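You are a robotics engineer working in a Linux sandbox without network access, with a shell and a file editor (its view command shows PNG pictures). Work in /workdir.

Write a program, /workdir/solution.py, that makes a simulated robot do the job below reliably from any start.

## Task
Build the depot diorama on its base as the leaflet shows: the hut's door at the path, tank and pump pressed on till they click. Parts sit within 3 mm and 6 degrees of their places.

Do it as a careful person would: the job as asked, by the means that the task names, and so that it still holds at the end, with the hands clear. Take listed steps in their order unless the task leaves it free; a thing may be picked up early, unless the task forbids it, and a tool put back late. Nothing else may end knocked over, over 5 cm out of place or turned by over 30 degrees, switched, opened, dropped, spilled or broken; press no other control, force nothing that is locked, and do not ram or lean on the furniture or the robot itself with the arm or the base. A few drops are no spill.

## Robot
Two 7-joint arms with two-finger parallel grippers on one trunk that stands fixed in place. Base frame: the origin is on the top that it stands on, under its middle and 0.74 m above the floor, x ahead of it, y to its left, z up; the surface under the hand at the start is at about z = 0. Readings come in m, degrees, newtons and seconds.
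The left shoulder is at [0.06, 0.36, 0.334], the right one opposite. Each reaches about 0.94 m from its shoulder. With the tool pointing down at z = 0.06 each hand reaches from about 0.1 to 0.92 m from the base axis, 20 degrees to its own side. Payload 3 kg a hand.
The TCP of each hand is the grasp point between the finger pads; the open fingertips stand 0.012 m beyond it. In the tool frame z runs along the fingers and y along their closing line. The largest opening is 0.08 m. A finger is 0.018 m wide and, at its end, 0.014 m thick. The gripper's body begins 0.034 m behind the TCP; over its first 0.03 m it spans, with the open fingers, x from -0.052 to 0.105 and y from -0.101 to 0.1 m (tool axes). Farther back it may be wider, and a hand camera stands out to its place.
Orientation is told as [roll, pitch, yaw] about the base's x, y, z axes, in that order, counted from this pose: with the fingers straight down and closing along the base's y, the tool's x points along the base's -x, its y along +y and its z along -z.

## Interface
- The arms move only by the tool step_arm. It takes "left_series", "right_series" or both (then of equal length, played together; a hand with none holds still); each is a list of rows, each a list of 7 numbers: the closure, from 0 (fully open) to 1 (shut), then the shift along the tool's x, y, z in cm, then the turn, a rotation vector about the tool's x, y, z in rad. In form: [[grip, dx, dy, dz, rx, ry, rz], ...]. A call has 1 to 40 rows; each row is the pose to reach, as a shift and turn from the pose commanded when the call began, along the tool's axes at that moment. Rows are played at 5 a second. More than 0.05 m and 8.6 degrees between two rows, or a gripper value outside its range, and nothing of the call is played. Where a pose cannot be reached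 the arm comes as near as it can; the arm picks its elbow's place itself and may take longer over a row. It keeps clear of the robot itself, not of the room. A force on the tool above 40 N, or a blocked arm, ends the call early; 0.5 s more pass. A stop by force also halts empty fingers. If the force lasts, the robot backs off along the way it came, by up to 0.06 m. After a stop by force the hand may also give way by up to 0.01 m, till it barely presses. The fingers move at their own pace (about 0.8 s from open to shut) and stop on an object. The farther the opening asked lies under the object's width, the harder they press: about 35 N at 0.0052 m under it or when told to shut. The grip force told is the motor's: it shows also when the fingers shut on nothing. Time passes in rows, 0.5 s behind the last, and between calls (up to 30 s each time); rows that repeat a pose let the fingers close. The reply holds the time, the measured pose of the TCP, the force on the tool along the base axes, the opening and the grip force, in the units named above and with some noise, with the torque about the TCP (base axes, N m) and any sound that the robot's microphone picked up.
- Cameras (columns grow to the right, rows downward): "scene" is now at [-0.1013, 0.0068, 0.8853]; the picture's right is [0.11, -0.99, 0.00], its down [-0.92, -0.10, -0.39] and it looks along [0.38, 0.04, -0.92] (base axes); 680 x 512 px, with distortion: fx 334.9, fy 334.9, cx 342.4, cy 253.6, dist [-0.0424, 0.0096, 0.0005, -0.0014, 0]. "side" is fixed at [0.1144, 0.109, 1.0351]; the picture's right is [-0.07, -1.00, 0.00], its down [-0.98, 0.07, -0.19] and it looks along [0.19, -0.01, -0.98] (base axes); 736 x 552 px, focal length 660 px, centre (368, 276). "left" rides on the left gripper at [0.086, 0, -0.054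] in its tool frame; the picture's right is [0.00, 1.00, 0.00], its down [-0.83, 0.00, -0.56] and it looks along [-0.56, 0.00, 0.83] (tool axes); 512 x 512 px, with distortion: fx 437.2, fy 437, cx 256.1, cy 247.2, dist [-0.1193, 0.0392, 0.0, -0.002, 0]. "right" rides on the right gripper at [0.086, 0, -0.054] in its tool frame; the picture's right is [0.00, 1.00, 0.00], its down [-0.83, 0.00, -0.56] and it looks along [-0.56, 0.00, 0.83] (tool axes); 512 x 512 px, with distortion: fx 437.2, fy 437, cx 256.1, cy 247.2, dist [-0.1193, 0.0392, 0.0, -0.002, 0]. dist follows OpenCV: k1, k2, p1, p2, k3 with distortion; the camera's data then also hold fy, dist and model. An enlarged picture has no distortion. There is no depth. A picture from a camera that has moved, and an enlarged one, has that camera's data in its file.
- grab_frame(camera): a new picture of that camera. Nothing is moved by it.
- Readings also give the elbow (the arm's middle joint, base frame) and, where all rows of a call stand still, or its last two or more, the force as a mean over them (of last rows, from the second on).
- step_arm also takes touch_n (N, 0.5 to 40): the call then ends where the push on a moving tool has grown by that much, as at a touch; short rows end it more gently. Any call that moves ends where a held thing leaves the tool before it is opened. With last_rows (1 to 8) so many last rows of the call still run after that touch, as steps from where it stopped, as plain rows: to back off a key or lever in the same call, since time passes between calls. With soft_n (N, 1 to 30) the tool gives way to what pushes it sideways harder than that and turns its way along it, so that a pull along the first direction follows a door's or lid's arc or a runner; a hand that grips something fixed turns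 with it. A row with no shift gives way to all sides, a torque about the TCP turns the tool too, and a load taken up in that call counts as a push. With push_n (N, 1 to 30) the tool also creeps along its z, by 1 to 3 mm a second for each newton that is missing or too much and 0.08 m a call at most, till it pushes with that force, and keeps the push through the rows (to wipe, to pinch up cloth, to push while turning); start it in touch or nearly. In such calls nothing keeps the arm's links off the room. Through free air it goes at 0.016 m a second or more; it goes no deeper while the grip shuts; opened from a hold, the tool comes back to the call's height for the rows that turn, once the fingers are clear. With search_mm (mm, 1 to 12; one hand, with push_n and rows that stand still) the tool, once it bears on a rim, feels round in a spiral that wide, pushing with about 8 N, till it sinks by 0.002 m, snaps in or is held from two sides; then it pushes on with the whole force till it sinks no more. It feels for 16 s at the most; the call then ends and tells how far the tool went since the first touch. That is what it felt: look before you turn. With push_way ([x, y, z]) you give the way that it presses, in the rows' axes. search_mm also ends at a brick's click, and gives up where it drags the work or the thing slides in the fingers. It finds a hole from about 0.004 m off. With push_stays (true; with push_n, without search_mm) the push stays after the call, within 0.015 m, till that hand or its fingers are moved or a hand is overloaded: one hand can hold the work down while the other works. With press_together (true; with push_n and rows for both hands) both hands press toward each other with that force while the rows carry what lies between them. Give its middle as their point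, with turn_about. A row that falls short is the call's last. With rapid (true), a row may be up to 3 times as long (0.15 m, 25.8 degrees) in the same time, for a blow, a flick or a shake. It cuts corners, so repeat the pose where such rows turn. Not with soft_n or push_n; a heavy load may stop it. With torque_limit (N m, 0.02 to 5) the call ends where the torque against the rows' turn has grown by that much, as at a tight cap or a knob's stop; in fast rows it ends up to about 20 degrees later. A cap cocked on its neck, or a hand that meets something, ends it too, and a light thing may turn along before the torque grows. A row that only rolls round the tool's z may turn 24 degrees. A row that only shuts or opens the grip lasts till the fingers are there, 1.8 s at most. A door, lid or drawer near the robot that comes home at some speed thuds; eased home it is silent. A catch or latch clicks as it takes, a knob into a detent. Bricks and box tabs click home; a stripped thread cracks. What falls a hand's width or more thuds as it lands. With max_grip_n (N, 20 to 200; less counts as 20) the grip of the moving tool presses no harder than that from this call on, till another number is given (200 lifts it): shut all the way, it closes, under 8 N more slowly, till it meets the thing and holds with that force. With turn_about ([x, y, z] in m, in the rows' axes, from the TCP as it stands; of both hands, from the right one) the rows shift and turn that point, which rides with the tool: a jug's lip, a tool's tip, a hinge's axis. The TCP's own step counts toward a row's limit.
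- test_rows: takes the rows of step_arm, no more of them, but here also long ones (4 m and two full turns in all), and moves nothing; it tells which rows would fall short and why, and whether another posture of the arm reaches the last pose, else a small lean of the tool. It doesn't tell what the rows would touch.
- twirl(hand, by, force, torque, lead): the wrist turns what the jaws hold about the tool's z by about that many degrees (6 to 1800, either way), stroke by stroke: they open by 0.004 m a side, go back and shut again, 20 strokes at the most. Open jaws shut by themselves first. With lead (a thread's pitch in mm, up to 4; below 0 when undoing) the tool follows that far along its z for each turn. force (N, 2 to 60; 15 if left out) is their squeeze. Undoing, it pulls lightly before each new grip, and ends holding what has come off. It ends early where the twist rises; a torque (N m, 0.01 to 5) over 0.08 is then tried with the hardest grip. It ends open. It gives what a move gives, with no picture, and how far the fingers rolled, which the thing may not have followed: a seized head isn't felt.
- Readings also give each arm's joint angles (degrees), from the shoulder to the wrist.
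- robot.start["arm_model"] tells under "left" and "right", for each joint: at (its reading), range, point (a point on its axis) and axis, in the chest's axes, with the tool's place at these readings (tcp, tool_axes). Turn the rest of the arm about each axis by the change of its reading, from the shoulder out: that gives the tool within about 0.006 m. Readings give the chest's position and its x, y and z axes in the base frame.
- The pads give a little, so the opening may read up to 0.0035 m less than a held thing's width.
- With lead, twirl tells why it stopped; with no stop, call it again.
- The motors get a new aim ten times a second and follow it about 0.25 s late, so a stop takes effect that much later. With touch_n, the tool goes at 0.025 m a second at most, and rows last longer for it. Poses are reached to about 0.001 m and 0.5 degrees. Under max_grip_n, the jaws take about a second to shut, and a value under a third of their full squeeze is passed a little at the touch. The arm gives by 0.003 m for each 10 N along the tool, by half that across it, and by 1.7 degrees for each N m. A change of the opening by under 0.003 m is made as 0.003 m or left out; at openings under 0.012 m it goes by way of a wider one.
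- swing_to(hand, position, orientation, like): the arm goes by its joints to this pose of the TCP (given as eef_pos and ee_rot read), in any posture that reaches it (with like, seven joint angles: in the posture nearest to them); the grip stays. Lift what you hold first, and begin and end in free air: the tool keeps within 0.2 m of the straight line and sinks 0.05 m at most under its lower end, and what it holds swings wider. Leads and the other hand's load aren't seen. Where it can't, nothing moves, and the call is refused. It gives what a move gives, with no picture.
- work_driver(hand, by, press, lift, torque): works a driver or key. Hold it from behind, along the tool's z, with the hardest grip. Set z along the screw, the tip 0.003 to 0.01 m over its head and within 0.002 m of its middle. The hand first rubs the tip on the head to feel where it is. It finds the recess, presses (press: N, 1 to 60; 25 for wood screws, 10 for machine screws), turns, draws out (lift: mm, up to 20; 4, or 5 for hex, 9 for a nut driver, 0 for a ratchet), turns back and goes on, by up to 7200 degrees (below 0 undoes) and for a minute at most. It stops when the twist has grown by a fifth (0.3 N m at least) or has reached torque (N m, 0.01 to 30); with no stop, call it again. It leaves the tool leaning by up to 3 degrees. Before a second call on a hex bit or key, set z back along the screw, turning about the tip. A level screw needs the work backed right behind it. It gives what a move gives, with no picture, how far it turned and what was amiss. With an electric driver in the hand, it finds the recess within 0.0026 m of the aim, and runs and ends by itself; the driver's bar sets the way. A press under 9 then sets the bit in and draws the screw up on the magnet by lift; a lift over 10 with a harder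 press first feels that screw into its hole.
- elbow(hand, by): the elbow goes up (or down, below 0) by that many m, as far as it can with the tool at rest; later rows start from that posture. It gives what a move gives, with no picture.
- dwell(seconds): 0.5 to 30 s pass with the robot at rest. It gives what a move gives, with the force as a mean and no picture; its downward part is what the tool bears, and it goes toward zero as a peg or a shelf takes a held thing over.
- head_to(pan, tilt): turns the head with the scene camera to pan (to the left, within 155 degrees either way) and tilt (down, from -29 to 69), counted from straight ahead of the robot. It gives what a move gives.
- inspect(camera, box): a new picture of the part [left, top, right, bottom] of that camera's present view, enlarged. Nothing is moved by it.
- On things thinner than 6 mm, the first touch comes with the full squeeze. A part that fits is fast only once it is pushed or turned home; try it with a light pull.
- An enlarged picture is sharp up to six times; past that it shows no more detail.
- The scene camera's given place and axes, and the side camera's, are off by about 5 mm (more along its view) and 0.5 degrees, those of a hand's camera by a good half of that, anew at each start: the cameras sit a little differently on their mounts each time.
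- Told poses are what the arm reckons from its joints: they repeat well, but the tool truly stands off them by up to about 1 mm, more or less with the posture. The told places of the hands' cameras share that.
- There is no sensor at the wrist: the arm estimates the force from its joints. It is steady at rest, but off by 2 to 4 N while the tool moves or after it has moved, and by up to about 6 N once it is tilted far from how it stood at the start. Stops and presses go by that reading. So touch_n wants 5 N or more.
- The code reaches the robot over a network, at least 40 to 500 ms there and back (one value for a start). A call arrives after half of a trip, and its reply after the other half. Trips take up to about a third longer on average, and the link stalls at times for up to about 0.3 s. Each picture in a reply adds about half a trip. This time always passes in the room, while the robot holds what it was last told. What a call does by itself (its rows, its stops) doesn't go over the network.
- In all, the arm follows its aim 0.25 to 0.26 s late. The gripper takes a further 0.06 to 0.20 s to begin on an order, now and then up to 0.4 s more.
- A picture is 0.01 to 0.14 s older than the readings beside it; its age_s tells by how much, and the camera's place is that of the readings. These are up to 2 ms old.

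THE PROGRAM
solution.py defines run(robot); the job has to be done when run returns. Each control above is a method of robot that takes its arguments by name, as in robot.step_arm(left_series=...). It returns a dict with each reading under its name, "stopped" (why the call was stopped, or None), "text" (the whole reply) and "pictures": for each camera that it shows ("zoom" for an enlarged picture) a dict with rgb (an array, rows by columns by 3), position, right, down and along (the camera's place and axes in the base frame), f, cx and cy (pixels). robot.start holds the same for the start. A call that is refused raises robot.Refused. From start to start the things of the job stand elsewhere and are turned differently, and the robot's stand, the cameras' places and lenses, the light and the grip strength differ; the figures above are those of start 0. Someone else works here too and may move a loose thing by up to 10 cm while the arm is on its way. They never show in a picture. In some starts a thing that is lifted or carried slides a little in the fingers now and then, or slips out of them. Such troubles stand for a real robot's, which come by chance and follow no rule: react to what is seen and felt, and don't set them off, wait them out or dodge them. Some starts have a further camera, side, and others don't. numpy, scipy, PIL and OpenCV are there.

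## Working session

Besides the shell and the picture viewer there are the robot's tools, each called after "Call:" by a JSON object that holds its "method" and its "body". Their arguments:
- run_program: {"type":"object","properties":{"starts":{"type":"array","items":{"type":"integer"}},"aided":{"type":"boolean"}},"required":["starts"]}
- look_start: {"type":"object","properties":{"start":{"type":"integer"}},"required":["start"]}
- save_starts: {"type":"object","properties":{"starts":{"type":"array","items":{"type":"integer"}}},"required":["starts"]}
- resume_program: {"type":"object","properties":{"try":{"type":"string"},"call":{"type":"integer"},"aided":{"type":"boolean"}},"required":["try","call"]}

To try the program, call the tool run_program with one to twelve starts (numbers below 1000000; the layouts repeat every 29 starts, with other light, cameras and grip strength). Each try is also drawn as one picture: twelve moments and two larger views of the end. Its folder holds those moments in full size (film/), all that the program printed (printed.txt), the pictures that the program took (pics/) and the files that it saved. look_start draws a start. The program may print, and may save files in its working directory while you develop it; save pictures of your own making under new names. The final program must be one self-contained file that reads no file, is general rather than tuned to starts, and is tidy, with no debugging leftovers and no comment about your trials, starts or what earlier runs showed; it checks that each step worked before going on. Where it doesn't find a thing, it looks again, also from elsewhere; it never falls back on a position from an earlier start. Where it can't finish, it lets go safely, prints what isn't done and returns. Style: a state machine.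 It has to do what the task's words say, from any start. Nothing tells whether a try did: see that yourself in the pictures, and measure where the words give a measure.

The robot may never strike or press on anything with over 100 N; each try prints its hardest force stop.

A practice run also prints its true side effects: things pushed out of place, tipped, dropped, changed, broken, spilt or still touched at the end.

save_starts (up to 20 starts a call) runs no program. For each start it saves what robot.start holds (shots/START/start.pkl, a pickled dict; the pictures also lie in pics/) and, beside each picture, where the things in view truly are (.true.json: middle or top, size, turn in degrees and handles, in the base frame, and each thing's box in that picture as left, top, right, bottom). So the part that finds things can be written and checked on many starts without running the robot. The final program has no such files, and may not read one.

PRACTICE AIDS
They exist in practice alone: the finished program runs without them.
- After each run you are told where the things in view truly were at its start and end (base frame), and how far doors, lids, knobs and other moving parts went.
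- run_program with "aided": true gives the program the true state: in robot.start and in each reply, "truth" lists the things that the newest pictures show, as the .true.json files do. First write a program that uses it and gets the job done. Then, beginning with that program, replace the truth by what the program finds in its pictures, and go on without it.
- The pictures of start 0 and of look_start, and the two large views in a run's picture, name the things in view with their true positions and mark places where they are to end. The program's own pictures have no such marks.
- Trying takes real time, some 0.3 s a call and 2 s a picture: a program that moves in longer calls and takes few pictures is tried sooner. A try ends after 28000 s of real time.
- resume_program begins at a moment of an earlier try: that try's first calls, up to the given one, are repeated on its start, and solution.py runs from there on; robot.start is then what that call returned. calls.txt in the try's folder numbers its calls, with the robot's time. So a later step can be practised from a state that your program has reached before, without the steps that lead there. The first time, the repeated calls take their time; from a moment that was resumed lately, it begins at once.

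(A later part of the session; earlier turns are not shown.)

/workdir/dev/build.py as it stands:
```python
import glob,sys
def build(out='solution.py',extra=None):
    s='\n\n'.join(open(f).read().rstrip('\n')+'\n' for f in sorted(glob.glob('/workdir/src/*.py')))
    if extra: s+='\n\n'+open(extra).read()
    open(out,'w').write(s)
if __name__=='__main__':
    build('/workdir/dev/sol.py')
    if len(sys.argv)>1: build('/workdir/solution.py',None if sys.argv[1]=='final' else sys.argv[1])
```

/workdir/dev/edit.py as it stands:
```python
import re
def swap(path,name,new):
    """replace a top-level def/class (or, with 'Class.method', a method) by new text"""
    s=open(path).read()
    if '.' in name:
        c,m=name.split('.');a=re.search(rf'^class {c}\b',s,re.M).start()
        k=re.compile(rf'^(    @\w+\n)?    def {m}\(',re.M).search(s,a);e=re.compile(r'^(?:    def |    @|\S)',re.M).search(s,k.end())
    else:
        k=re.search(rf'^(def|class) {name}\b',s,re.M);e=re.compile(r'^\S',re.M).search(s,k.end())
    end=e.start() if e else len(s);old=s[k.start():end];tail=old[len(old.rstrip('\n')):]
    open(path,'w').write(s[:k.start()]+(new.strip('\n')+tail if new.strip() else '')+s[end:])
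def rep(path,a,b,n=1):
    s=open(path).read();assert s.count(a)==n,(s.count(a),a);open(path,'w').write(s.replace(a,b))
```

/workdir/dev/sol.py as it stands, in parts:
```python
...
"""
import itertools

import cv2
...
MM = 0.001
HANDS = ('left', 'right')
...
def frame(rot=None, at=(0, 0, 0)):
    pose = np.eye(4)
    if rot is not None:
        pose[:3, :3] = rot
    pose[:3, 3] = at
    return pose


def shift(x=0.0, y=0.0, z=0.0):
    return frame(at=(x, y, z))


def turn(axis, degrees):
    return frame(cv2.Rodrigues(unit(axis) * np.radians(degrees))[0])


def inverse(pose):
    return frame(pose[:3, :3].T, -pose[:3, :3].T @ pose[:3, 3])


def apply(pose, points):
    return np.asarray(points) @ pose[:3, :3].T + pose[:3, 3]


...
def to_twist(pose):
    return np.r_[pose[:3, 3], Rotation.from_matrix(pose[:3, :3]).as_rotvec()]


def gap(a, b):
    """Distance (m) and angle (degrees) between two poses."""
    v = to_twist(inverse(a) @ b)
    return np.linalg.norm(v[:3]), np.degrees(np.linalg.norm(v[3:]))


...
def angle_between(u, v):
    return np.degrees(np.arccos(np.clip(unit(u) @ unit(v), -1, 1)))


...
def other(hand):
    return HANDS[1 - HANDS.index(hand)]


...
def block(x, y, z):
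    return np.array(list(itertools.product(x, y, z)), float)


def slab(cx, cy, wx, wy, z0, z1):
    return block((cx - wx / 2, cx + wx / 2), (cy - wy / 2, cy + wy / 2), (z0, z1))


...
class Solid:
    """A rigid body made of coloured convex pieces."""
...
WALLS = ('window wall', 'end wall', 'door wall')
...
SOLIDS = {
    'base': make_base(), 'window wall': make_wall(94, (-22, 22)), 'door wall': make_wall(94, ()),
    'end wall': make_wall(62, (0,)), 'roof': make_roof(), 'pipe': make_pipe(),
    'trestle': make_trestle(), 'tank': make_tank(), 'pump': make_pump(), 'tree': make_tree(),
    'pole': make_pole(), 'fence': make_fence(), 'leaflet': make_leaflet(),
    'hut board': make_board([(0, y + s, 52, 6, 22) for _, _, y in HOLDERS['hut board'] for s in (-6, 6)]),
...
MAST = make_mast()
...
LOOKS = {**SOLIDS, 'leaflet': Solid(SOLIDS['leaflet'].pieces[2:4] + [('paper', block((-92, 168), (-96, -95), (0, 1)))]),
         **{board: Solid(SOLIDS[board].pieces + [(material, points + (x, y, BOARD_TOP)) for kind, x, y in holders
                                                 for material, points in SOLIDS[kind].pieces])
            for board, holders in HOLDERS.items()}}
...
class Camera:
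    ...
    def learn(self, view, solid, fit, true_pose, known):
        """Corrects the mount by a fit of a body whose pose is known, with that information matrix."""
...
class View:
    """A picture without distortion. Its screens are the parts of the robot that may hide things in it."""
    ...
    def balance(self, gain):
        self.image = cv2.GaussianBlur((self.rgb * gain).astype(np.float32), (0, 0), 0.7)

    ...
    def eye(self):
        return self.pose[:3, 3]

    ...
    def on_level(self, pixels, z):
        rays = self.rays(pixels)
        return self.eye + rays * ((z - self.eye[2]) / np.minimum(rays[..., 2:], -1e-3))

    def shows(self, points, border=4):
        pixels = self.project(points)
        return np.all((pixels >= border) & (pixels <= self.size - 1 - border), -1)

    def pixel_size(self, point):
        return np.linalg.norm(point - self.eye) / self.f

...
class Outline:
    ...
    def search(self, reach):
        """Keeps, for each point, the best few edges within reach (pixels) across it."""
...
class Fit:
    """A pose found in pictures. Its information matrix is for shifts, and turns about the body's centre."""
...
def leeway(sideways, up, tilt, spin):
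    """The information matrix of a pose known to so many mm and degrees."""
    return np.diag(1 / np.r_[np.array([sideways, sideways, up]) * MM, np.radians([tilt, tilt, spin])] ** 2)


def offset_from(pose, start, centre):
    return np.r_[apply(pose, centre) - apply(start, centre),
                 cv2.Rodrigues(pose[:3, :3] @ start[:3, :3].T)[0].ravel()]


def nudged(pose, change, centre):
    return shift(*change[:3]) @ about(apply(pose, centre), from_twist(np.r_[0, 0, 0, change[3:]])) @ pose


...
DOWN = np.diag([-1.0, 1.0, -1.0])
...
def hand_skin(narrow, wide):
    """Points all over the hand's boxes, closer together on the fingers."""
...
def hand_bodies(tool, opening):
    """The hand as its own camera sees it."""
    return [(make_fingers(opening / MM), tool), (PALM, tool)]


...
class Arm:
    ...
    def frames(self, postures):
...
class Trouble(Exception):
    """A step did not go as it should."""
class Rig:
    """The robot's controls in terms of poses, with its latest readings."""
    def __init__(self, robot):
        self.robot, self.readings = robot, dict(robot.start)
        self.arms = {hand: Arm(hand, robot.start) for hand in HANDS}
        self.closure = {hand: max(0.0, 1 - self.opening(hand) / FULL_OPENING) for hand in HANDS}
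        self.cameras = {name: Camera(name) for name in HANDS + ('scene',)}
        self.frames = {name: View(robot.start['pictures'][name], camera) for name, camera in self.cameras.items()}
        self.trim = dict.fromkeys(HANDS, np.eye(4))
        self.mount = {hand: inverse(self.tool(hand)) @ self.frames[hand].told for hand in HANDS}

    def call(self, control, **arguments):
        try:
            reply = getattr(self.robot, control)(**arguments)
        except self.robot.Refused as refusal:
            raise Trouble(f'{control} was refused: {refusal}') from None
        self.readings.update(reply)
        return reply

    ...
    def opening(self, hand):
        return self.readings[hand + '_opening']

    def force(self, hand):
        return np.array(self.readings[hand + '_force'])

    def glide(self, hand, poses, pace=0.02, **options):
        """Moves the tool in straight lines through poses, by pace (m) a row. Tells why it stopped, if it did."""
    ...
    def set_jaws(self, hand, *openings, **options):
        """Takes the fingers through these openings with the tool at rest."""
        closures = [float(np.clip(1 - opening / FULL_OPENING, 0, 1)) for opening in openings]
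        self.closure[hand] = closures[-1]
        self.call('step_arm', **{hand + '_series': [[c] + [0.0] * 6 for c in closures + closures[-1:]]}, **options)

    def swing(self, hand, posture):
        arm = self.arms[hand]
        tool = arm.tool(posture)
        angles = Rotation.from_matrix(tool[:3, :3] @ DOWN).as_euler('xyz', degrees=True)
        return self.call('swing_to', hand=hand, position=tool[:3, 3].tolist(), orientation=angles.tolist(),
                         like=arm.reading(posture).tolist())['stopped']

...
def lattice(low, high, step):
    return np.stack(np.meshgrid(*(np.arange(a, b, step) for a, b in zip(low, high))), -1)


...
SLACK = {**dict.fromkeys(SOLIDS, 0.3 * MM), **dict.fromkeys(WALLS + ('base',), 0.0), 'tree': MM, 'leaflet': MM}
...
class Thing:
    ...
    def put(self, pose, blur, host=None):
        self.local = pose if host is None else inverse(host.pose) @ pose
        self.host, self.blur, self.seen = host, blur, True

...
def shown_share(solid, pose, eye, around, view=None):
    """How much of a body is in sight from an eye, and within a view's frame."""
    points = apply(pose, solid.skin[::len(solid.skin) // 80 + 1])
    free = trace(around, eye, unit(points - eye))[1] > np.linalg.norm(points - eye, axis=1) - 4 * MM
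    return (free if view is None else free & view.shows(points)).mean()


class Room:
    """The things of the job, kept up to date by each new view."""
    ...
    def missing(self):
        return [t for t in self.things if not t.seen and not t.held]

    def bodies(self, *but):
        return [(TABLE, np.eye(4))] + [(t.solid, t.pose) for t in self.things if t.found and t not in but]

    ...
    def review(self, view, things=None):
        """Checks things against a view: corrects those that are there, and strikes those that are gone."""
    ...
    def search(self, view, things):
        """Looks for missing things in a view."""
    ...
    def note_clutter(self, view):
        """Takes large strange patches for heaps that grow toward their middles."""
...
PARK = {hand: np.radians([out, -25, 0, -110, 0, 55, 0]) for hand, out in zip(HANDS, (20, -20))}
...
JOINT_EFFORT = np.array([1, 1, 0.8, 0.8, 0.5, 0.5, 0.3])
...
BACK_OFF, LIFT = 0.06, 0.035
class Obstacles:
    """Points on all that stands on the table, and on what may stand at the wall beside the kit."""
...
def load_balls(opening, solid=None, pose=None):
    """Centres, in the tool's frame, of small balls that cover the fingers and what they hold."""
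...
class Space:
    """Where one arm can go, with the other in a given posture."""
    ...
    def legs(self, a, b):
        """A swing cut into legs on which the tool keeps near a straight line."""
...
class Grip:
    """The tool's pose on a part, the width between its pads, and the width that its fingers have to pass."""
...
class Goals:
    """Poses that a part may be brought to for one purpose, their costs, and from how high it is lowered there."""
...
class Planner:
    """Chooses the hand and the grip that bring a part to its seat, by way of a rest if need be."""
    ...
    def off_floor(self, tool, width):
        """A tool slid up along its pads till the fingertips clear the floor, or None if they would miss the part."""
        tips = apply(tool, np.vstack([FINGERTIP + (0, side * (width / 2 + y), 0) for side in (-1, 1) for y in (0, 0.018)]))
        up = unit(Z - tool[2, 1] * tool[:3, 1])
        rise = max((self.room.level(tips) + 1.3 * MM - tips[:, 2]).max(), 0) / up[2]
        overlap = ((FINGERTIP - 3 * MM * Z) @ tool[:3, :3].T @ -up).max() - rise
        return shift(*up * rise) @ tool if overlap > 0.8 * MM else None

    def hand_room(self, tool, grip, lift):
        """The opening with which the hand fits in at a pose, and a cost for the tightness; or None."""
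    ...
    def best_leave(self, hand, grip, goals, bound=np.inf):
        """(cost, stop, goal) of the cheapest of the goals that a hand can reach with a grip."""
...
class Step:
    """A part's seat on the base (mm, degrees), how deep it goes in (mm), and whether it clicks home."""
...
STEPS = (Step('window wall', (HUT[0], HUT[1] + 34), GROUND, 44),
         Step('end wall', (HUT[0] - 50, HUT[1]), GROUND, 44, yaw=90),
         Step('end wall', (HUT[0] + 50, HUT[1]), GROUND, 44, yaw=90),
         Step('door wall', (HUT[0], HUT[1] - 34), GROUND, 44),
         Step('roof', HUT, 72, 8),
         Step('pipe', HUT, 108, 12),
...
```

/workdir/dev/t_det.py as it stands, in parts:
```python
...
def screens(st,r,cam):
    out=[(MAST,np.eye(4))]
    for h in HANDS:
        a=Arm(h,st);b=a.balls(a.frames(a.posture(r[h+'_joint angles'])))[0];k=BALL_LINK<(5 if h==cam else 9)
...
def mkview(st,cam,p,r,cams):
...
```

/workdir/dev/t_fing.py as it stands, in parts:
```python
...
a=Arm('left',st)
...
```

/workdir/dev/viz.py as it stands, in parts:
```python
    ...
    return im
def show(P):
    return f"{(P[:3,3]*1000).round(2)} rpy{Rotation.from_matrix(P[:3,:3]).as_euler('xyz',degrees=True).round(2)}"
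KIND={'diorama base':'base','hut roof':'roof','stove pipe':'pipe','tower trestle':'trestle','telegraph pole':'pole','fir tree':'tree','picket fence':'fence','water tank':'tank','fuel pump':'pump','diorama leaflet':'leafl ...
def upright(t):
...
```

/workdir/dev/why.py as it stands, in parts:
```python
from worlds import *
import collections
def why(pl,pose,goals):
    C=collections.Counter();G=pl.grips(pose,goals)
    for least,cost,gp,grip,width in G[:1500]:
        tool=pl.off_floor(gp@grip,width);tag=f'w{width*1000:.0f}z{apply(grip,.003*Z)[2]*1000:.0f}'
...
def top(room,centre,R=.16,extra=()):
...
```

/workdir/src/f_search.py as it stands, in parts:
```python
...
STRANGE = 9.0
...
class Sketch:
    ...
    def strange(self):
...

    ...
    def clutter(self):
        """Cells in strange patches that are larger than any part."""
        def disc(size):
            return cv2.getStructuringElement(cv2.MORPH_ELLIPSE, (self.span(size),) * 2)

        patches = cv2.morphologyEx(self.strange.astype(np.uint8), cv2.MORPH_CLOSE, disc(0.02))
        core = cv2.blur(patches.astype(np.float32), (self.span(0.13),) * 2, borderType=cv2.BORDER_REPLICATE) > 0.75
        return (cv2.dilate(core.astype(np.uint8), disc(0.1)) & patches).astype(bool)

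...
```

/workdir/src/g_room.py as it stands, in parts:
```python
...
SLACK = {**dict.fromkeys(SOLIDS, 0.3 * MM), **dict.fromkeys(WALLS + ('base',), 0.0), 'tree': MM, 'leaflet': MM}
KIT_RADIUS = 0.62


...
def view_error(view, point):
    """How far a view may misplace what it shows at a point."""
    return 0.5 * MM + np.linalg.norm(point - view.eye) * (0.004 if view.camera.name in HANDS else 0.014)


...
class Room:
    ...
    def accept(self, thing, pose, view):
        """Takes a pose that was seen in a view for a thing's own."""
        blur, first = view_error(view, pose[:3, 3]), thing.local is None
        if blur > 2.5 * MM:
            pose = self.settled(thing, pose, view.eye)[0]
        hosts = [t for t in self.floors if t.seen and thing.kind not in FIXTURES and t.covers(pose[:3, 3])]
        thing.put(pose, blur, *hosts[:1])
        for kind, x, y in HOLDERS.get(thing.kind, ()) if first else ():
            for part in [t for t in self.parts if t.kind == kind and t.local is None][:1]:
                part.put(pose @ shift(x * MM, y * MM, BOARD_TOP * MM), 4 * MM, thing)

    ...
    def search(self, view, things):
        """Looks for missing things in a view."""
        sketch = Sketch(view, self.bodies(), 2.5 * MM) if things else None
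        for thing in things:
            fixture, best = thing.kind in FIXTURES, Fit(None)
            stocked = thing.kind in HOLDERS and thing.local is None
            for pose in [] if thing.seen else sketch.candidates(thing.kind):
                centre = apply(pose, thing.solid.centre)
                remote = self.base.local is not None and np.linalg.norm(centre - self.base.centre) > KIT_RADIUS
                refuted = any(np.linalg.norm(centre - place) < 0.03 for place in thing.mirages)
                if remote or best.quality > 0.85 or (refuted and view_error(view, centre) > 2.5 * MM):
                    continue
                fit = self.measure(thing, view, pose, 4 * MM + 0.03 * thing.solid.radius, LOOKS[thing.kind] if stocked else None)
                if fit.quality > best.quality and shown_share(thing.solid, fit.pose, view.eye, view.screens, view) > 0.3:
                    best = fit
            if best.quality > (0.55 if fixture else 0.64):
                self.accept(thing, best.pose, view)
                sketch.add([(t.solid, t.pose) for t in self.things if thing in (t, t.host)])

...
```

```bash
cd /workdir
cat > src/k_crew.py <<'EOF'
# ------------------------------------------------- going about and looking

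def held_leeway(tool, centre, shifts, turns):
    """The information matrix of a held part known to so many mm and degrees along the tool's axes."""
    back = tool[:3, :3].T
    slopes = np.block([[back, back @ np.cross(centre - tool[:3, 3], np.eye(3)).T], [np.zeros((3, 3)), back]])
    return slopes.T @ np.diag(1 / np.r_[np.multiply(shifts, MM), np.radians(turns)] ** 2) @ slopes


class Crew:
    """The arms and cameras at work in the room."""

    def __init__(self, rig, room):
        self.rig, self.room = rig, room
        self.loads = dict.fromkeys(HANDS, ())
        self.seen_at_start = dict(rig.frames)

    def space(self, hand):
        rival = other(hand)
        more = [apply(self.rig.tool(rival), hand_skin(self.rig.opening(rival), self.rig.opening(rival)))]
        if self.loads[rival]:
            solid, pose = self.loads[rival]
            more.append(apply(self.rig.tool(rival) @ pose, solid.skin))
        return Space(self.rig, hand, Obstacles(self.room, more=more), self.rig.posture(rival))

    def swing(self, hand, goal):
        """Takes an arm to a posture by a way that is clear."""
        if np.abs(self.rig.posture(hand) - goal).max() < 0.03:
            return
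        space = self.space(hand)
        route = space.route(self.rig.posture(hand), goal, load_balls(self.rig.opening(hand), *self.loads[hand]))
        if route is None:
            raise Trouble(f'there is no clear way for the {hand} arm')
        for posture in [leg for a, b in zip(route, route[1:]) for leg in space.legs(a, b)]:
            stopped = self.rig.swing(hand, posture)
            if stopped or gap(self.rig.tool(hand), space.arm.tool(posture))[0] > 0.015:
                raise Trouble(f'the {hand} arm did not get there: {stopped}')

    def parked(self, hand):
        return np.abs(self.rig.posture(hand) - PARK[hand]).max() < 0.3

    def park(self, hand):
        if not self.parked(hand):
            self.swing(hand, PARK[hand])

    def travel(self, hand, goal):
        """Takes an arm to a posture; the other one first gets out of the way, unless it holds something."""
        if not self.loads[other(hand)]:
            self.park(other(hand))
        self.swing(hand, goal)

    def ease(self, hand, goal, away, within=0.12 * MM):
        """Brings the tool exactly to a pose. Its joints stick in tiny moves, so it backs away for each correction."""
        aim = goal
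        self.rig.glide(hand, [shift(*away * 4 * MM) @ aim, aim], pace=0.012)
        for _ in range(3):
            miss = offset_from(goal, self.rig.tool(hand), np.zeros(3))
            if np.linalg.norm(np.cross(miss[:3], away)) < within and np.linalg.norm(miss[3:]) < within / 0.06:
                break
            aim = nudged(aim, np.clip(miss, -0.003, 0.003), np.zeros(3))
            self.rig.glide(hand, [shift(*away * 4 * MM) @ aim] * 2 + [aim], pace=0.012)
        if np.any(np.greater(gap(self.rig.tool(hand), goal), (2.5 * MM, 2))):
            raise Trouble(f'the {hand} hand falls short')

    def calibrate(self):
        """Finds how each hand's camera sits, from the fingers in its first picture."""
        for hand in HANDS:
            view, tool = self.seen_at_start[hand], self.rig.tool(hand)
            fingers, palm = hand_bodies(tool, self.rig.opening(hand))
            fit = fit_pose(fingers[0], tool, [view], [palm], 7 * MM, leeway(3, 3, 0.3, 0.3))
            if fit.quality > 0.35:
                view.camera.learn(view, fingers[0], fit, tool, leeway(0.3, 0.3, 2, 2))

    def scan(self, name, points=None):
        """Takes a picture and brings the room up to date by it."""
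        view = self.rig.view(name, points)
        self.room.review(view)
        self.room.search(view, self.room.missing())
        return view

    def stations(self, hand, point, distance, thing):
        """(cost, posture) of places from which a hand's camera sees a point, and the thing there."""
        space = Space(self.rig, hand, Obstacles(self.room), PARK[other(hand)])
        load, now = load_balls(self.rig.opening(hand), *self.loads[hand]), self.rig.posture(hand)
        around, found = self.room.bodies(thing) + [(MAST, np.eye(4))], []
        for farther, tilt, yaw in itertools.product((0, 0.08, 0.2), (-15, 0, 17, 34), range(0, 360, 30)):
            tool = turn(Z, yaw) @ frame(DOWN) @ turn(Y, tilt)
            camera = tool @ self.rig.mount[hand]
            place = shift(*point - apply(camera, (distance + farther) * Z))
            postures, costs = space.postures(place @ tool, load)
            if len(postures):
                costs += 0.35 * np.linalg.norm((postures - now) * JOINT_EFFORT, axis=1) + 12 * farther + abs(tilt - 10) / 60
                hidden = 1 - shown_share(thing.solid, thing.pose, (place @ camera)[:3, 3], around) if thing else 0
                found.append((costs.min() + 6 * hidden, postures[costs.argmin()]))
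        return found

    def look_at(self, point, distance=0.27, thing=None):
        """Brings the handiest camera near a point and scans what it shows."""
        hands = [hand for hand in HANDS if not self.loads[other(hand)]]
        choices = [(cost + (not self.parked(other(hand))), hand, posture)
                   for hand in hands for cost, posture in self.stations(hand, point, distance, thing)]
        if not choices:
            raise Trouble('no camera gets near')
        _, hand, posture = min(choices, key=lambda choice: choice[0])
        self.travel(hand, posture)
        return self.scan(hand)

    def overview(self):
        """Scans the table from above, with the arms out of the way; yields each view."""
        for hand in sorted(HANDS, key=lambda h: -self.rig.tool(h)[2, 3]):
            self.park(hand)
        yield self.scan('scene')
        head = self.rig.frames['scene']
        middle = (self.room.base.centre if self.room.base.local is not None else head.on_level(head.size / 2, 0))[1]
        for x, y in itertools.product((0.18, 0.5), (middle - 0.28, middle + 0.17)):
            yield self.scan('scene', slab(x, y, 0.4, 0.5, 0, 0))
        for hand in HANDS:
            yield self.scan(hand)

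    def comb(self, thing):
        """Looks over the table from near by, outward from where a thing is likeliest; yields each view."""
        room = self.room
        likely = [t for t in (thing, room.floors[2 if thing.kind in WALLS + ('roof',) else 1], room.base) if t.local is not None]
        start = likely[0].centre[:2] if likely else np.array([0.35, 0.2])
        spots = start + lattice((-0.6, -0.8), (0.61, 0.81), 0.2).reshape(-1, 2)
        spots = spots[(spots[:, 0] > -0.05) & (spots[:, 0] < 0.7)]
        for spot in sorted(spots, key=lambda s: np.linalg.norm(s - start))[:14]:
            try:
                yield self.look_at(np.r_[spot, 0.02], 0.36)
            except Trouble:
                continue

    def find(self, thing):
        """Searches till a thing is found."""
        views = itertools.chain(self.overview(), self.comb(thing))
        while not thing.seen:
            if next(views, None) is None:
                raise Trouble(f'the {thing.kind} is nowhere to be seen')
EOF
cat > src/l_build.py <<'EOF'
# --------------------------------------------------------- the state machine

class State(enum.Enum):
    SURVEY = 'find the base, the boards and the parts'
    CHOOSE = 'take up the next step of the leaflet'
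    LOCATE = 'see the part and the base from near by'
    PLAN = 'choose the hand and the grip'
    REACH = 'go to the part and check that it is still there'
    GRASP = 'grip it and lift it'
    CARRY = 'see how it sits in the fingers and bring it to its goal'
    OFFER = 'hold it out to the other hand'
    REST = 'put it down to grip it anew'
    AIM = 'line it up with its seat'
    INSERT = 'ease it in and push it home'
    RELEASE = 'let go and back off'
    CHECK = 'see that it sits in its place'
    PRESS = 'press it home with the fingertips'
    INSPECT = 'look over the whole diorama'
    RECOVER = 'get clear after a trouble'
    FINISH = 'clear the hands away and report'


class Builder:
    """Each state is the method of its name; it returns the next state, or raises Trouble."""

    def __init__(self, robot):
        self.rig, self.room = Rig(robot), Room()
        self.crew = Crew(self.rig, self.room)
        self.built, self.troubles = {}, collections.Counter()
        self.step = self.part = self.move = self.offered = None
        self.barred, self.state = [], State.SURVEY

    def run(self):
        while self.state is not None:
            self.state = self.advance()

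    def advance(self):
        try:
            return getattr(self, self.state.name.lower())()
        except Trouble as trouble:
            print(f'Could not {self.state.value}: {trouble}.')
            self.troubles[self.step] += 1
            return None if self.state is State.FINISH else State.RECOVER

    @property
    def hand(self):
        return self.move.hand

    @property
    def tool(self):
        return self.rig.tool(self.hand)

    @property
    def in_hand(self):
        """The held part's pose in the tool's frame."""
        return self.crew.loads[self.hand][1]

    @property
    def seat(self):
        return self.room.base.pose @ self.step.seat

    def planner(self):
        return Planner(self.rig, self.room, self.part, self.step, self.barred, self.offered)

    def survey(self):
        self.crew.calibrate()
        for view in list(self.crew.overview()):
            self.room.note_clutter(view)
        for thing in self.room.things:
            if thing.kind != 'leaflet' and not thing.seen:
                any(thing.seen for _ in self.crew.comb(thing))
        return State.CHOOSE

    def choose(self):
        left = [step for step in STEPS if step not in self.built]
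        if not left:
            return State.INSPECT
        self.step, self.barred = left[0], []
        loose = [part for part in self.room.parts if part.kind == self.step.kind and not part.built]
        self.part = max(loose, key=lambda part: part.found)
        return State.LOCATE

    def locate(self):
        for thing, distance in ((self.room.base, 0.38), (self.part, 0.27)):
            if not thing.found:
                self.crew.find(thing.host if thing.seen else thing)
                return State.LOCATE
            if thing.blur > 2.6 * MM:
                self.crew.look_at(thing.centre, distance, thing)
                if not thing.found:
                    raise Trouble(f'the {thing.kind} is not where it was seen')
        return State.PLAN

    def plan(self):
        self.move = self.planner().plan()
        if self.move is None:
            raise Trouble(f'no grip on the {self.part.kind} has room')
        return State.REACH

    def reach(self):
        part, take, planned = self.part, self.move.take, self.part.pose
        self.barred.append((self.hand, take.tool))
        self.rig.set_jaws(self.hand, take.opening)
        self.crew.travel(self.hand, take.empty)
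        view = self.crew.scan(self.hand) if self.offered is None else self.rig.view(self.hand)
        if self.offered is not None:
            giver = self.offered.hand
            view.screens = view.screens[:2] + hand_bodies(self.rig.tool(giver), self.rig.opening(giver))
            fit = fit_pose(part.solid, planned, [view], self.room.bodies(part), 4 * MM, leeway(1, 1, 2, 2), slack=SLACK[part.kind])
            part.put(fit.pose if fit.quality > 0.5 else planned, MM)
        if not part.found:
            raise Trouble(f'the {part.kind} is gone from its place')
        point = apply(inverse(planned) @ take.tool, 3 * MM * Z)
        change = offset_from(part.pose, planned, point)
        if np.linalg.norm(change[:3]) > 8 * MM or np.linalg.norm(change[3:]) > 0.2:
            raise Trouble(f'the {part.kind} has been moved')
        planner = self.planner()
        take.tool = planner.off_floor(nudged(take.tool, change * [1, 1, 1, 0, 0, 1], 3 * MM * Z), self.move.grip.width)
        if take.tool is None or planner.hand_room(take.tool, self.move.grip, LIFT) is None:
            raise Trouble(f'there is no room at the {part.kind}')
        return State.GRASP

    def grasp(self):
        rig, hand, part, goal = self.rig, self.hand, self.part, self.move.take.tool
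        rig.glide(hand, [goal @ shift(z=-BACK_OFF), goal @ shift(z=-0.7 * BACK_OFF)], pace=0.012)
        stopped = rig.glide(hand, [goal], pace=0.005, touch_n=7)
        if gap(self.tool, goal)[0] > 2.5 * MM:
            raise Trouble(f'the fingers did not get round the {part.kind}: {stopped}')
        rig.set_jaws(hand, self.move.grip.width + 3 * MM, 0)
        if abs(rig.opening(hand) + 0.5 * MM - self.move.grip.width) > 3 * MM:
            part.blur = 5 * MM
            raise Trouble(f'the fingers did not close on the {part.kind}')
        stood, meant = inverse(self.tool) @ part.pose, inverse(self.tool) @ goal @ inverse(self.move.grip.pose)
        self.crew.loads[hand], part.held = (part.solid, shift(y=-(inverse(self.tool) @ goal)[1, 3]) @ meant), True
        if self.offered is not None:
            giver, opening, self.offered = self.offered.hand, self.offered.leave.opening, None
            self.let_go(giver, opening)
            self.crew.park(giver)
        elif rig.glide(hand, [shift(z=LIFT) @ self.tool], pace=0.005, touch_n=25):
            raise Trouble(f'the {part.kind} did not come free')
        return State.CARRY

    def let_go(self, hand, opening):
        self.rig.set_jaws(hand, min(self.rig.opening(hand) + 4 * MM, opening), opening)
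        self.crew.loads[hand] = ()
        self.rig.glide(hand, [self.rig.tool(hand) @ shift(z=-BACK_OFF)], pace=0.008)

    def measure_held(self, views):
        """Fits the held part in views of its own hand's camera."""
        part, tool, pose = self.part, self.tool, self.tool @ self.in_hand
        if self.rig.opening(self.hand) < 1.5 * MM:
            raise Trouble(f'the {part.kind} has slipped out')
        centre, best = apply(pose, part.solid.centre), Fit(pose)
        firm = 0.4 if part.kind in WALLS + ('roof', 'trestle', 'fence') else 4
        for slide in (0.5, 5):
            prior = held_leeway(tool, centre, (slide, 0.3, slide), (firm, max(firm, 1.5 * slide - 0.5), firm))
            fit = fit_pose(part.solid, pose, views, self.room.bodies(part), (2 + 2 * slide) * MM, prior, slack=SLACK[part.kind])
            best = fit if fit.quality > best.quality + 0.04 else best
        self.crew.loads[self.hand] = part.solid, inverse(tool) @ best.pose
        return best

    def carry(self):
        move = self.move
        self.measure_held([self.rig.view(self.hand)])
        planner, grip = self.planner(), Grip(self.part.solid, inverse(self.in_hand))
        goals = {'seat': planner.seats, 'rest': planner.rests, 'offer': lambda: Goals('offer', LIFT, [(0, move.goal)])}
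        _, leave, goal = planner.best_leave(self.hand, grip, goals[move.purpose]())
        if leave is None:
            raise Trouble(f'the {self.part.kind} sits badly in the fingers')
        move.grip, move.leave, move.goal = grip, leave, goal
        self.on_base = inverse(self.room.base.pose) @ goal
        self.crew.travel(self.hand, leave.posture if move.purpose == 'offer' else leave.laden)
        return {'seat': State.AIM, 'rest': State.REST, 'offer': State.OFFER}[move.purpose]

    def offer(self):
        self.part.put(self.measure_held([self.rig.view(self.hand)]).pose, MM)
        self.move.leave.tool, self.move.leave.posture = self.tool, self.rig.posture(self.hand)
        self.offered = self.move
        return State.PLAN

    def rest(self):
        self.measure_held([self.crew.scan(self.hand)])
        goal = self.move.goal @ inverse(self.in_hand)
        self.rig.glide(self.hand, [shift(z=8 * MM) @ goal], pace=0.005, touch_n=6)
        self.rig.glide(self.hand, [shift(z=-MM) @ goal], pace=0.0015, touch_n=5)
        self.part.put(self.tool @ self.in_hand, 5 * MM)
        self.part.held = False
        self.let_go(self.hand, self.move.leave.opening)
        self.crew.scan(self.hand)
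        return State.LOCATE

    def sight(self, zoom):
        """Measures the base and the held part from one posture; returns the tool's pose that seats the part."""
        base, views = self.room.base, [self.rig.view(self.hand)]
        if zoom:
            solid = self.part.solid
            foot = apply(self.tool @ self.in_hand, solid.outer[solid.outer[:, 2] < 3 * MM])
            views.append(self.rig.view(self.hand, (foot[:, None] + slab(0, 0, 40, 40, -15, 20) * MM).reshape(-1, 3)))
        held = [(self.part.solid, self.tool @ self.in_hand)]
        around = self.room.bodies(base, self.part) + held
        fit = fit_pose(base.solid, base.pose, views, around, 1.5 * MM if zoom else 4 * MM, leeway(2, 0.6, 0.15, 0.5), count=500)
        if fit.quality < 0.5:
            base.seen = False
            raise Trouble('the base is not where it was')
        base.put(fit.pose, MM)
        self.measure_held(views)
        return base.pose @ self.on_base @ inverse(self.in_hand)

    def aim(self):
        up = self.room.base.pose[:3, 2]
        rim = self.step.depth - (self.on_base[2, 3] - self.step.seat[2, 3])
        self.crew.ease(self.hand, shift(*up * (rim + 8 * MM)) @ self.sight(zoom=False), up, 0.6 * MM)
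        self.home = self.sight(zoom=True)
        self.crew.ease(self.hand, shift(*up * (rim + 2.5 * MM)) @ self.home, up)
        return State.INSERT

    def shortfall(self):
        return (self.tool[:3, 3] - self.home[:3, 3]) @ self.room.base.pose[:3, 2]

    def insert(self):
        rig, hand, up = self.rig, self.hand, self.room.base.pose[:3, 2]
        rim = self.shortfall() - 2.5 * MM
        rig.glide(hand, [shift(*up * -min(8 * MM, self.shortfall())) @ self.tool], pace=0.0015, touch_n=6)
        if self.shortfall() > rim - 2.5 * MM:
            rig.push(hand, -up, 12, search_mm=2)
        if self.shortfall() > rim - 2.5 * MM:
            raise Trouble(f'the {self.part.kind} does not go in')
        rig.glide(hand, [shift(*up * -(self.shortfall() + 4 * MM)) @ self.tool], pace=0.003, touch_n=10)
        rig.push(hand, -up, 30 if self.step.clicks else 12)
        return State.RELEASE

    def release(self):
        self.part.put(self.tool @ self.in_hand, 2 * MM, self.room.base)
        self.part.held = False
        self.let_go(self.hand, self.move.leave.opening)
        return State.CHECK

    def check(self):
        view, part = self.rig.view(self.hand), self.part
        self.room.review(view, [self.room.base])
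        fit = fit_pose(part.solid, part.pose, [view], self.room.bodies(part), 4 * MM, leeway(1, 3, 2, 2), slack=SLACK[part.kind])
        part.put(fit.pose, MM, self.room.base)
        part.built, self.built[self.step] = True, part
        return State.CHOOSE

    def inspect(self):
        return State.FINISH

    def recover(self):
        return None

    def finish(self):
        for hand in HANDS:
            self.crew.park(hand)


def run(robot):
    Builder(robot).run()
EOF
cat > dev/debug.py <<'EOF'
# ---- practice-only layer
import pickle,time,os,sys,traceback
np.set_printoptions(precision=2,suppress=True,linewidth=200)
DBG=dict(n=0,calls=0,log=None,b=None)
def log(*a):
    print(*a,file=DBG['log'],flush=True)
def show(P):
    return f"{(P[:3,3]*1000).round(2)} rpy{Rotation.from_matrix(P[:3,:3]).as_euler('xyz',degrees=True).round(2)}"
def twist(P):
    v=to_twist(P);return f"{(v[:3]*1000).round(2)}mm {np.degrees(v[3:]).round(2)}deg"
NAMES={id(s):k for k,s in list(LOOKS.items())+list(SOLIDS.items())}
def solid_of(k): return SOLIDS[k]
def step_of(i): return STEPS[i]
_red=Solid.__reduce_ex__
Solid.__reduce_ex__=lambda s,p:(solid_of,(NAMES[id(s)],)) if id(s) in NAMES else (Solid,(s.pieces,s.spacing/MM))
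Step.__reduce_ex__=lambda s,p:(step_of,(STEPS.index(s),))
class Pick(pickle.Pickler):
    def persistent_id(self,o):
        if o is DBG['b'].rig.robot: return 'robot'
        if callable(o) and globals().get(getattr(o,'__name__',''))is o and getattr(o,'__module__',None)==Solid.__module__: return o.__name__
class Unpick(pickle.Unpickler):
    def persistent_load(self,k): return DBG.get('robot') if k=='robot' else globals()[k]
def dump(o,name): Pick(open(name,'wb')).dump(o)
def undump(name): return Unpick(open(name,'rb')).load()
View.__getstate__=lambda v:{**v.__dict__,'image':None,'rgb':cv2.imencode('.png',v.rgb)[1]}
def _set(v,d): v.__dict__.update(d);v.rgb=cv2.imdecode(v.rgb,1);v.balance(d.get('used',np.ones(3)))
View.__setstate__=_set
_bal=View.balance
def bal(v,g): v.used=g;_bal(v,g)
View.balance=bal
_fit=fit_pose
def fit_pose(solid,start,views,around,reach,prior,anchor=None,**k):
    f=_fit(solid,start,views,around,reach,prior,anchor,**k);who=sys._getframe(1).f_code.co_name
    if who=='measure': who=sys._getframe(2).f_code.co_name
    if DBG['log'] and (who!='search' or f.quality>.5):
        d=offset_from(f.pose,start,solid.centre)
        log(f"    fit#{len(DBG['fits'])} {who} {NAMES.get(id(solid),'fingers')} q={f.quality:.2f} n={f.points} d={(d[:3]*1000).round(2)} {np.degrees(d[3:]).round(2)}")
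        DBG['fits'].append(dict(solid=solid,start=start,views=views,eyes=[v.pose for v in views],around=around,reach=reach,prior=prior,anchor=anchor,k=k,pose=f.pose))
    return f
_call=Rig.call
def call(self,control,**a):
    DBG['calls']+=1;r=_call(self,control,**a);h=a.get('hand') or ('left' if 'left_series' in a else 'right' if 'right_series' in a else None)
    extra={k:v for k,v in r.items() if not k.startswith(('left_','right_','chest','head')) and k not in('clock','text','pictures','truth','stopped')}
    o={k:v for k,v in a.items() if k not in('left_series','right_series','position','orientation','like','hand','push_way')}
    s=f"  {DBG['calls']} {control} {o if o else ''}"
    if h:
        s+=f" {h[0]} {(self.tool(h)[:3,3]*1000).round(2)} F{self.force(h).round(1)} o{self.opening(h)*1000:.1f}"
        if 'like' in a: s+=f" dq{np.abs(np.subtract(a['like'],r[h+'_joint angles'])).max():.0f}"
        else: s+=f" rows{len(a[h+'_series'])} T{np.array(r[h+'_torque']).round(2)}"
    log(s,r.get('stopped') or '',extra or '');return r
Rig.call=call
_adv=Builder.advance
def advance(self):
    n=DBG['n']=DBG['n']+1;DBG['fits']=[];dump((DBG['calls'],self),f'state/{n:03d}.pkl')
    log(f"[{n}] {self.state.name} {self.part.kind if self.part else ''} call={DBG['calls']} t={self.rig.readings['clock']:.0f} cpu={time.process_time():.0f}")
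    was=self.state
    try: s=_adv(self)
    finally:
        if DBG['fits']: dump(DBG['fits'],f'state/{n:03d}_fits.pkl')
    m=self.move
    if was in(State.PLAN,State.CARRY) and m: log(f"    move {m.purpose} {m.hand} cost {m.cost:.1f} lean {angle_between(m.take.tool[:3,2],-Z):.0f}/{angle_between(m.leave.tool[:3,2],-Z):.0f} w{m.grip.width*1000:.1f} open{m.take.opening*1000:.0f} grip {show(m.grip.pose)}")
    if was in(State.RELEASE,State.CHECK) and self.part.local is not None: log('    on seat',twist(inverse(self.seat)@self.part.pose))
    return s
Builder.advance=advance
def start(robot,resume=None):
    os.makedirs('state',exist_ok=True);DBG['log']=open('log.txt','w');DBG['robot']=robot
    if resume:
        DBG['calls'],b=undump(resume);b.rig.readings.update({k:v for k,v in robot.start.items() if k!='pictures'})
    else: b=Builder(robot)
    DBG['b']=b;return b
def run(robot):
    b=start(robot)
    try: b.run()
    except Exception: log(traceback.format_exc());print(traceback.format_exc()[-600:])
EOF
cat > dev/tmp.py <<'EOF'
from edit import *
rep('src/a_head.py','import itertools\n','import collections\nimport enum\nimport itertools\n')
F='src/e_rig.py'
rep(F,"        self.readings.update(reply)\n","        self.readings.update(reply, pictures=None)\n")
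rep(F,"dict(robot.start)","dict(robot.start, pictures=None)")
rep(F,"    def swing(self",'''    def push(self, hand, way, force, seconds=1.0, **options):
        """Lets the tool creep along a way till it pushes with a force. Returns the reply."""
        rows = [[self.closure[hand]] + [0.0] * 6] * int(5 * seconds)
        return self.call('step_arm', **{hand + '_series': rows}, push_n=force,
                         push_way=(way @ self.tool(hand)[:3, :3]).tolist(), **options)

    def swing(self''')
open('dev/build.py','w').write('''import glob,sys
def build(out='solution.py',extras=()):
    s='\\n\\n'.join(open(f).read().rstrip('\\n')+'\\n' for f in sorted(glob.glob('/workdir/src/*.py')))
    for extra in extras: s+='\\n\\n'+open(extra).read()
    compile(s,out,'exec');open(out,'w').write(s)
if __name__=='__main__':
    build('/workdir/dev/sol.py',['/workdir/dev/debug.py'])
    if len(sys.argv)>1: build('/workdir/solution.py',[] if sys.argv[1]=='final' else ['/workdir/dev/debug.py']+[a for a in sys.argv[1:] if a!='debug'])
''')
rep('dev/viz.py','''def show(P):
    return f"{(P[:3,3]*1000).round(2)} rpy{Rotation.from_matrix(P[:3,:3]).as_euler('xyz',degrees=True).round(2)}"
''','')
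EOF
python3 dev/tmp.py && python3 dev/build.py debug && python3 -m pyflakes solution.py 2>&1 | head; df -h /workdir | tail -1; cat dev/t_fing.py | head -20
```

```text
python3.13: No module named pyflakes
/dev/vda        252G  2.2G   79G   3% /
from viz import *
he,_=pickle.load(open('dev/ba.pkl','rb'));out=[];ims=[];Zs=[]
for s in range(40):
    st=pickle.load(open(f'shots/{s}/start.pkl','rb'))
    for h in HANDS:
        T=frame(Rotation.from_euler('xyz',st[h+'_ee_rot'],degrees=True).as_matrix()@DOWN,st[h+'_eef_pos']);v=View(st['pictures'][h]);F=make_fingers(st[h+'_opening']/MM)
        f=fit_pose(F,T,[v],[],.007,leeway(3,3,.3,.3));out.append(np.r_[to_twist(inverse(T)@f.pose)*1000,f.quality,st[h+'_opening'],to_twist(inverse(T)@v.told)*1000]);Zs.append(np.r_[T[:3,3],st[h+'_ee_rot'],st['head pan, tilt']])
        if s==0: print(h,out[-1][:7],'expected',to_twist(inverse(T)@v.told@inverse(from_twist(he[HANDS.index(h)]))@inverse(v.told)@T)*1000)
        if s<2: ims.append(draw(v,F,f.pose)[330:])
out=np.array(out);print(out.mean(0),out.std(0),out.min(0),out.max(0),sep='\n');print(np.min(Zs,0),np.max(Zs,0));mont(ims,'/tmp/m1.png',2,900)
a=Arm('left',st)
for q in ([0,-35,0,-115,0,55,0],[0,-25,0,-110,0,55,0],[0,-20,0,-105,0,55,0]):
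    q=np.radians(q);T=a.tool(q);C=T@inverse(frame(Rotation.from_euler('xyz',st['right_ee_rot'],degrees=True).as_matrix()@DOWN,st['right_eef_pos']))@v.told;print(T[:3,3],C[:3,3],C[:3,2],a.reading(q),own_room(a.balls(a.frames(q))))
q=a.posture([32.2,-86.5,38.8,173.7,38.7,91.4,-3.1]);print(own_room(a.balls(a.frames(q))))
```

```bash
cd /workdir && cat > dev/t_survey.py <<'EOF'
from t_det import *
import types
for s in sys.argv[1:]:
    d=pickle.load(open(f'runs/010_start{s}/survey.pkl','rb'));st=d['start'];rig=Rig(types.SimpleNamespace(start=st));room=Room();crew=Crew(rig,room);t0=time.time()
    crew.calibrate();V=[]
    for cam,p,r in d['views']:
        rig.view=lambda n,pts=None:mkview(st,cam,p,r,rig.cameras);V.append(crew.scan(cam))
    for v in V[:7]: room.note_clutter(v)
    line=f'{s}: '
    for t in room.things:
        T=[x['centre'] for x in st['truth'] if KIND.get(x['name'])==t.kind]
        if not t.seen: line+=f'{t.kind} {"LOST" if t.local is not None else "NEVER"}; '
        elif T: line+=f"{t.kind[:4]} {min(np.linalg.norm(t.centre[:2]-c[:2]) for c in T)*1000:.0f}/{t.blur*1000:.0f}; "
    print(line,len(room.heaps),f'{time.time()-t0:.0f}s')
from why import top
cv2.imwrite('/tmp/o.png',np.hstack([cv2.resize(top(room,np.array([.3,.1,0]),.75),(600,600)),cv2.resize(V[0].rgb[...,::-1],(797,600))]))
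EOF
python3 dev/t_survey.py 1 5 9 12 20 24 25 27 18
```

```text
1: base 3/3; hut  1/3; leaf 1/3; wind 1/3; end  1/3; end  2/3; door 2/3; roof 2/3; tank 4/15; tree 3/3; tres 2/3; pump 2/14; pipe 21/14; pole 4/3; fenc 3/3; fenc 3/3;  4803 16s
5: base 4/3; yard 5/3; leaf 2/3; wind 3/3; end  4/3; end  3/3; door 4/3; roof 2/3; tank 5/14; tree 5/3; tres 10/13; pump 4/14; pipe 13/16; pole 3/3; fenc 5/3; fenc 5/3;  2739 13s
9: base 5/4; yard 3/3; leaf 2/4; wind 3/3; end  3/3; end  3/3; door 3/3; roof 2/3; tank 3/15; tree 3/3; tres 4/3; pump 2/15; pipe 8/14; pole 4/3; fenc 3/3; fenc 4/3;  11268 9s
12: base 2/3; wind 2/4; end  2/4; end  2/4; door 2/4; roof 4/3; tank 2/15; tree 2/3; tres 2/3; pump 4/14; pipe 196/15; pole 2/3; fenc 2/3; fenc 3/3;  1455 29s
20: base 2/4; leaf 6/17; wind 1/3; end  3/3; end  1/3; door 0/3; roof 0/3; tank 4/15; tree 2/3; tres 1/3; pump 3/14; pipe 9/14; pole 1/3; fenc 2/3; fenc 2/3;  11996 10s
24: base 2/3; hut  2/3; leaf 4/3; wind 3/3; end  2/3; end  4/3; door 3/3; roof 0/3; tank 3/15; tree 10/16; tres 5/14; pump 4/14; pipe 3/14; pole 1/4; fenc 2/3; fenc 3/3;  6986 19s
25: base 4/3; leaf 3/3; wind 4/3; end  4/3; end  5/3; door 5/3; roof 3/3; tank 2/15; tree 3/3; tres 5/3; pump 4/14; pipe 136/13; pole 3/3; fenc 4/3; fenc 4/3;  1083 25s
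27: base 3/3; leaf 4/3; wind 4/3; end  4/3; end  4/3; door 4/3; roof 3/3; tank 1/15; tree 1/3; tres 3/3; pump 2/14; pipe 346/14; pole 2/3; fenc 2/3; fenc 1/3;  1894 15s
18: base 4/3; yard 5/3; hut  3/3; leaf 3/3; wind 3/3; end  3/3; end  2/3; door 3/3; tank 5/14; tree 5/16; tres 6/3; pump 6/14; pipe 8/14; pole 5/3; fenc 6/3; fenc 7/3;  4080 16s
```

View /tmp/o.png

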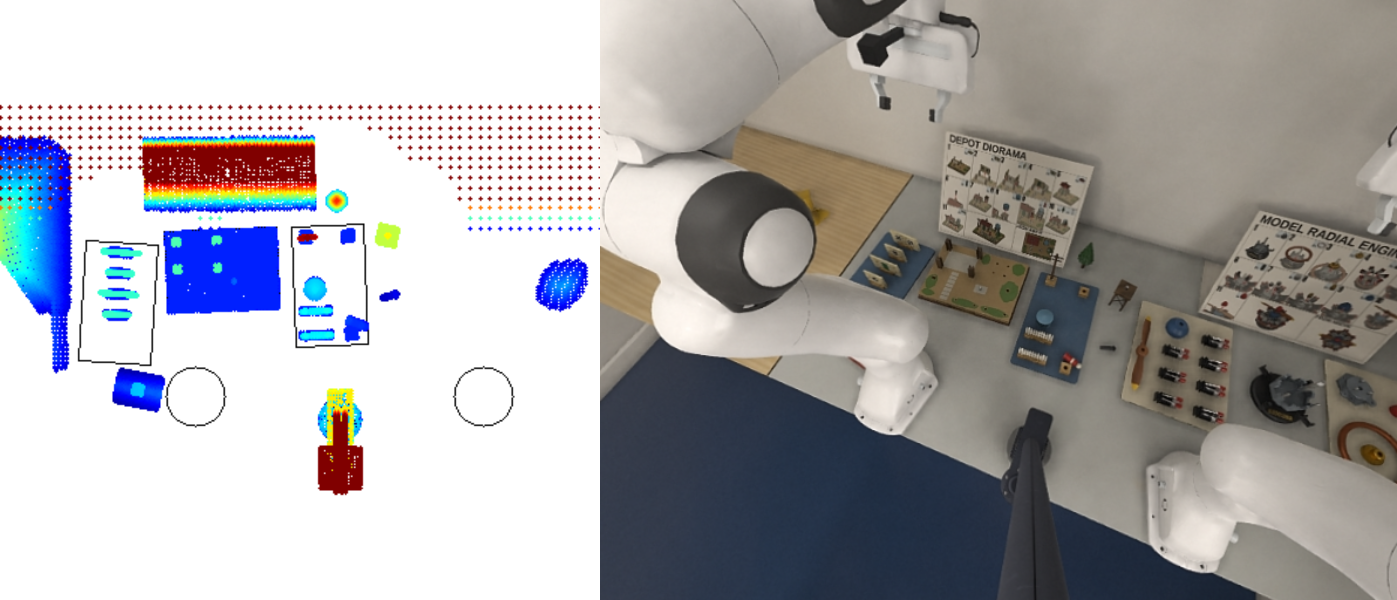

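```bash
cd /workdir && cat > dev/tmp.py <<'EOF'
from edit import *
F='src/g_room.py'
rep(F,"(0.004 if view","(0.007 if view")
rep(F,"KIT_RADIUS = 0.62","KIT_RADIUS = 0.62\nSHARP = 3.5 * MM")
rep(F,"if blur > 2.5 * MM:","if blur > SHARP:")
rep(F,'''                if remote or best.quality > 0.85 or (refuted and view_error(view, centre) > 2.5 * MM):''','''                tiny = thing.solid.radius < 19 * view.pixel_size(centre)
                if remote or tiny or best.quality > 0.85 or (refuted and view_error(view, centre) > SHARP):''')
rep('src/l_build.py',"thing.blur > 2.6 * MM","thing.blur > SHARP")
rep('src/f_search.py',"patches = cv2.morphologyEx(self.strange.astype(np.uint8), cv2.MORPH_CLOSE, disc(0.02))","odd = ((self.misfit > STRANGE / 3) & ~self.hidden).reshape(self.shape)\n        patches = cv2.morphologyEx(odd.astype(np.uint8), cv2.MORPH_CLOSE, disc(0.02))")
EOF
python3 dev/tmp.py && python3 dev/build.py debug && python3 dev/t_survey.py 12 25 27 18 | grep -o 'pipe.*'
```

```text
pipe NEVER; pole 3/5; fenc 2/5; fenc 2/5;  11047 35s
pipe NEVER; pole 3/5; fenc 3/5; fenc 4/5;  5469 29s
pipe 2/14; pole 2/5; fenc 1/5; fenc 1/5;  12849 17s
pipe 7/14; pole 6/5; fenc 6/5; fenc 7/5;  12023 22s
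```

Call:
{"method": "run_program", "body": {"starts": [3]}}

```text
start 3: the program ran to its end; ended at 237 s after 141 calls; force stops 0; side effects: none; picture: runs/011_start3/film.png
truly, at the start (base frame, m): diorama base middle [0.343, 0.056, 0.034], turned -92.0 degrees; door wall middle [0.38, 0.317, 0.036], turned -89.0 degrees; window wall middle [0.484, 0.319, 0.036], turned -89.0 degrees; end wall middle [0.328, 0.316, 0.036], turned -89.0 degrees; end wall middle [0.432, 0.318, 0.036], turned -89.0 degrees; hut roof middle [0.112, 0.2, 0.024], turned 50.0 degrees; stove pipe middle [0.467, -0.37, 0.006], turned -102.0 degrees; tower trestle middle [0.188, -0.068, 0.048], turned -103.0 degrees; telegraph pole middle [0.49, -0.157, 0.078], turned -89.0 degrees; fir tree middle [0.422, -0.156, 0.071], turned -113.0 degrees; picket fence middle [0.246, -0.175, 0.033], turned -89.0 degrees; picket fence middle [0.306, -0.174, 0.033], turned -89.0 degrees; water tank middle [0.357, -0.277, 0.029], turned -7.0 degrees; fuel pump middle [0.307, -0.264, 0.034], turned -89.0 degrees; diorama leaflet middle [0.635, -0.012, 0.133], turned -88.0 degrees; nose case middle [0.465, -0.515, 0.024], turned -89.0 degrees
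truly, at the end (base frame, m): diorama base middle [0.343, 0.056, 0.034], turned -92.0 degrees; door wall middle [0.353, 0.118, 0.052], turned -92.0 degrees; window wall middle [0.421, 0.115, 0.052], turned -92.0 degrees; end wall middle [0.386, 0.066, 0.052], turned 178.0 degrees; end wall middle [0.389, 0.166, 0.052], turned -2.0 degrees; hut roof middle [0.112, 0.2, 0.024], turned 50.0 degrees; stove pipe middle [0.467, -0.37, 0.006], turned -102.0 degrees; tower trestle middle [0.188, -0.068, 0.048], turned -103.0 degrees; telegraph pole middle [0.49, -0.157, 0.078], turned -89.0 degrees; fir tree middle [0.422, -0.156, 0.071], turned -113.0 degrees; picket fence middle [0.246, -0.175, 0.033], turned -89.0 degrees; picket fence middle [0.306, -0.174, 0.033], turned -89.0 degrees; water tank middle [0.357, -0.277, 0.029], turned -7.0 degrees; fuel pump middle [0.307, -0.264, 0.034], turned -89.0 degrees; hut parts board middle [0.358, 0.317, 0.011], turned -89.0 degrees
Could not grip it and lift it: the fingers did not get round the roof: None.
```

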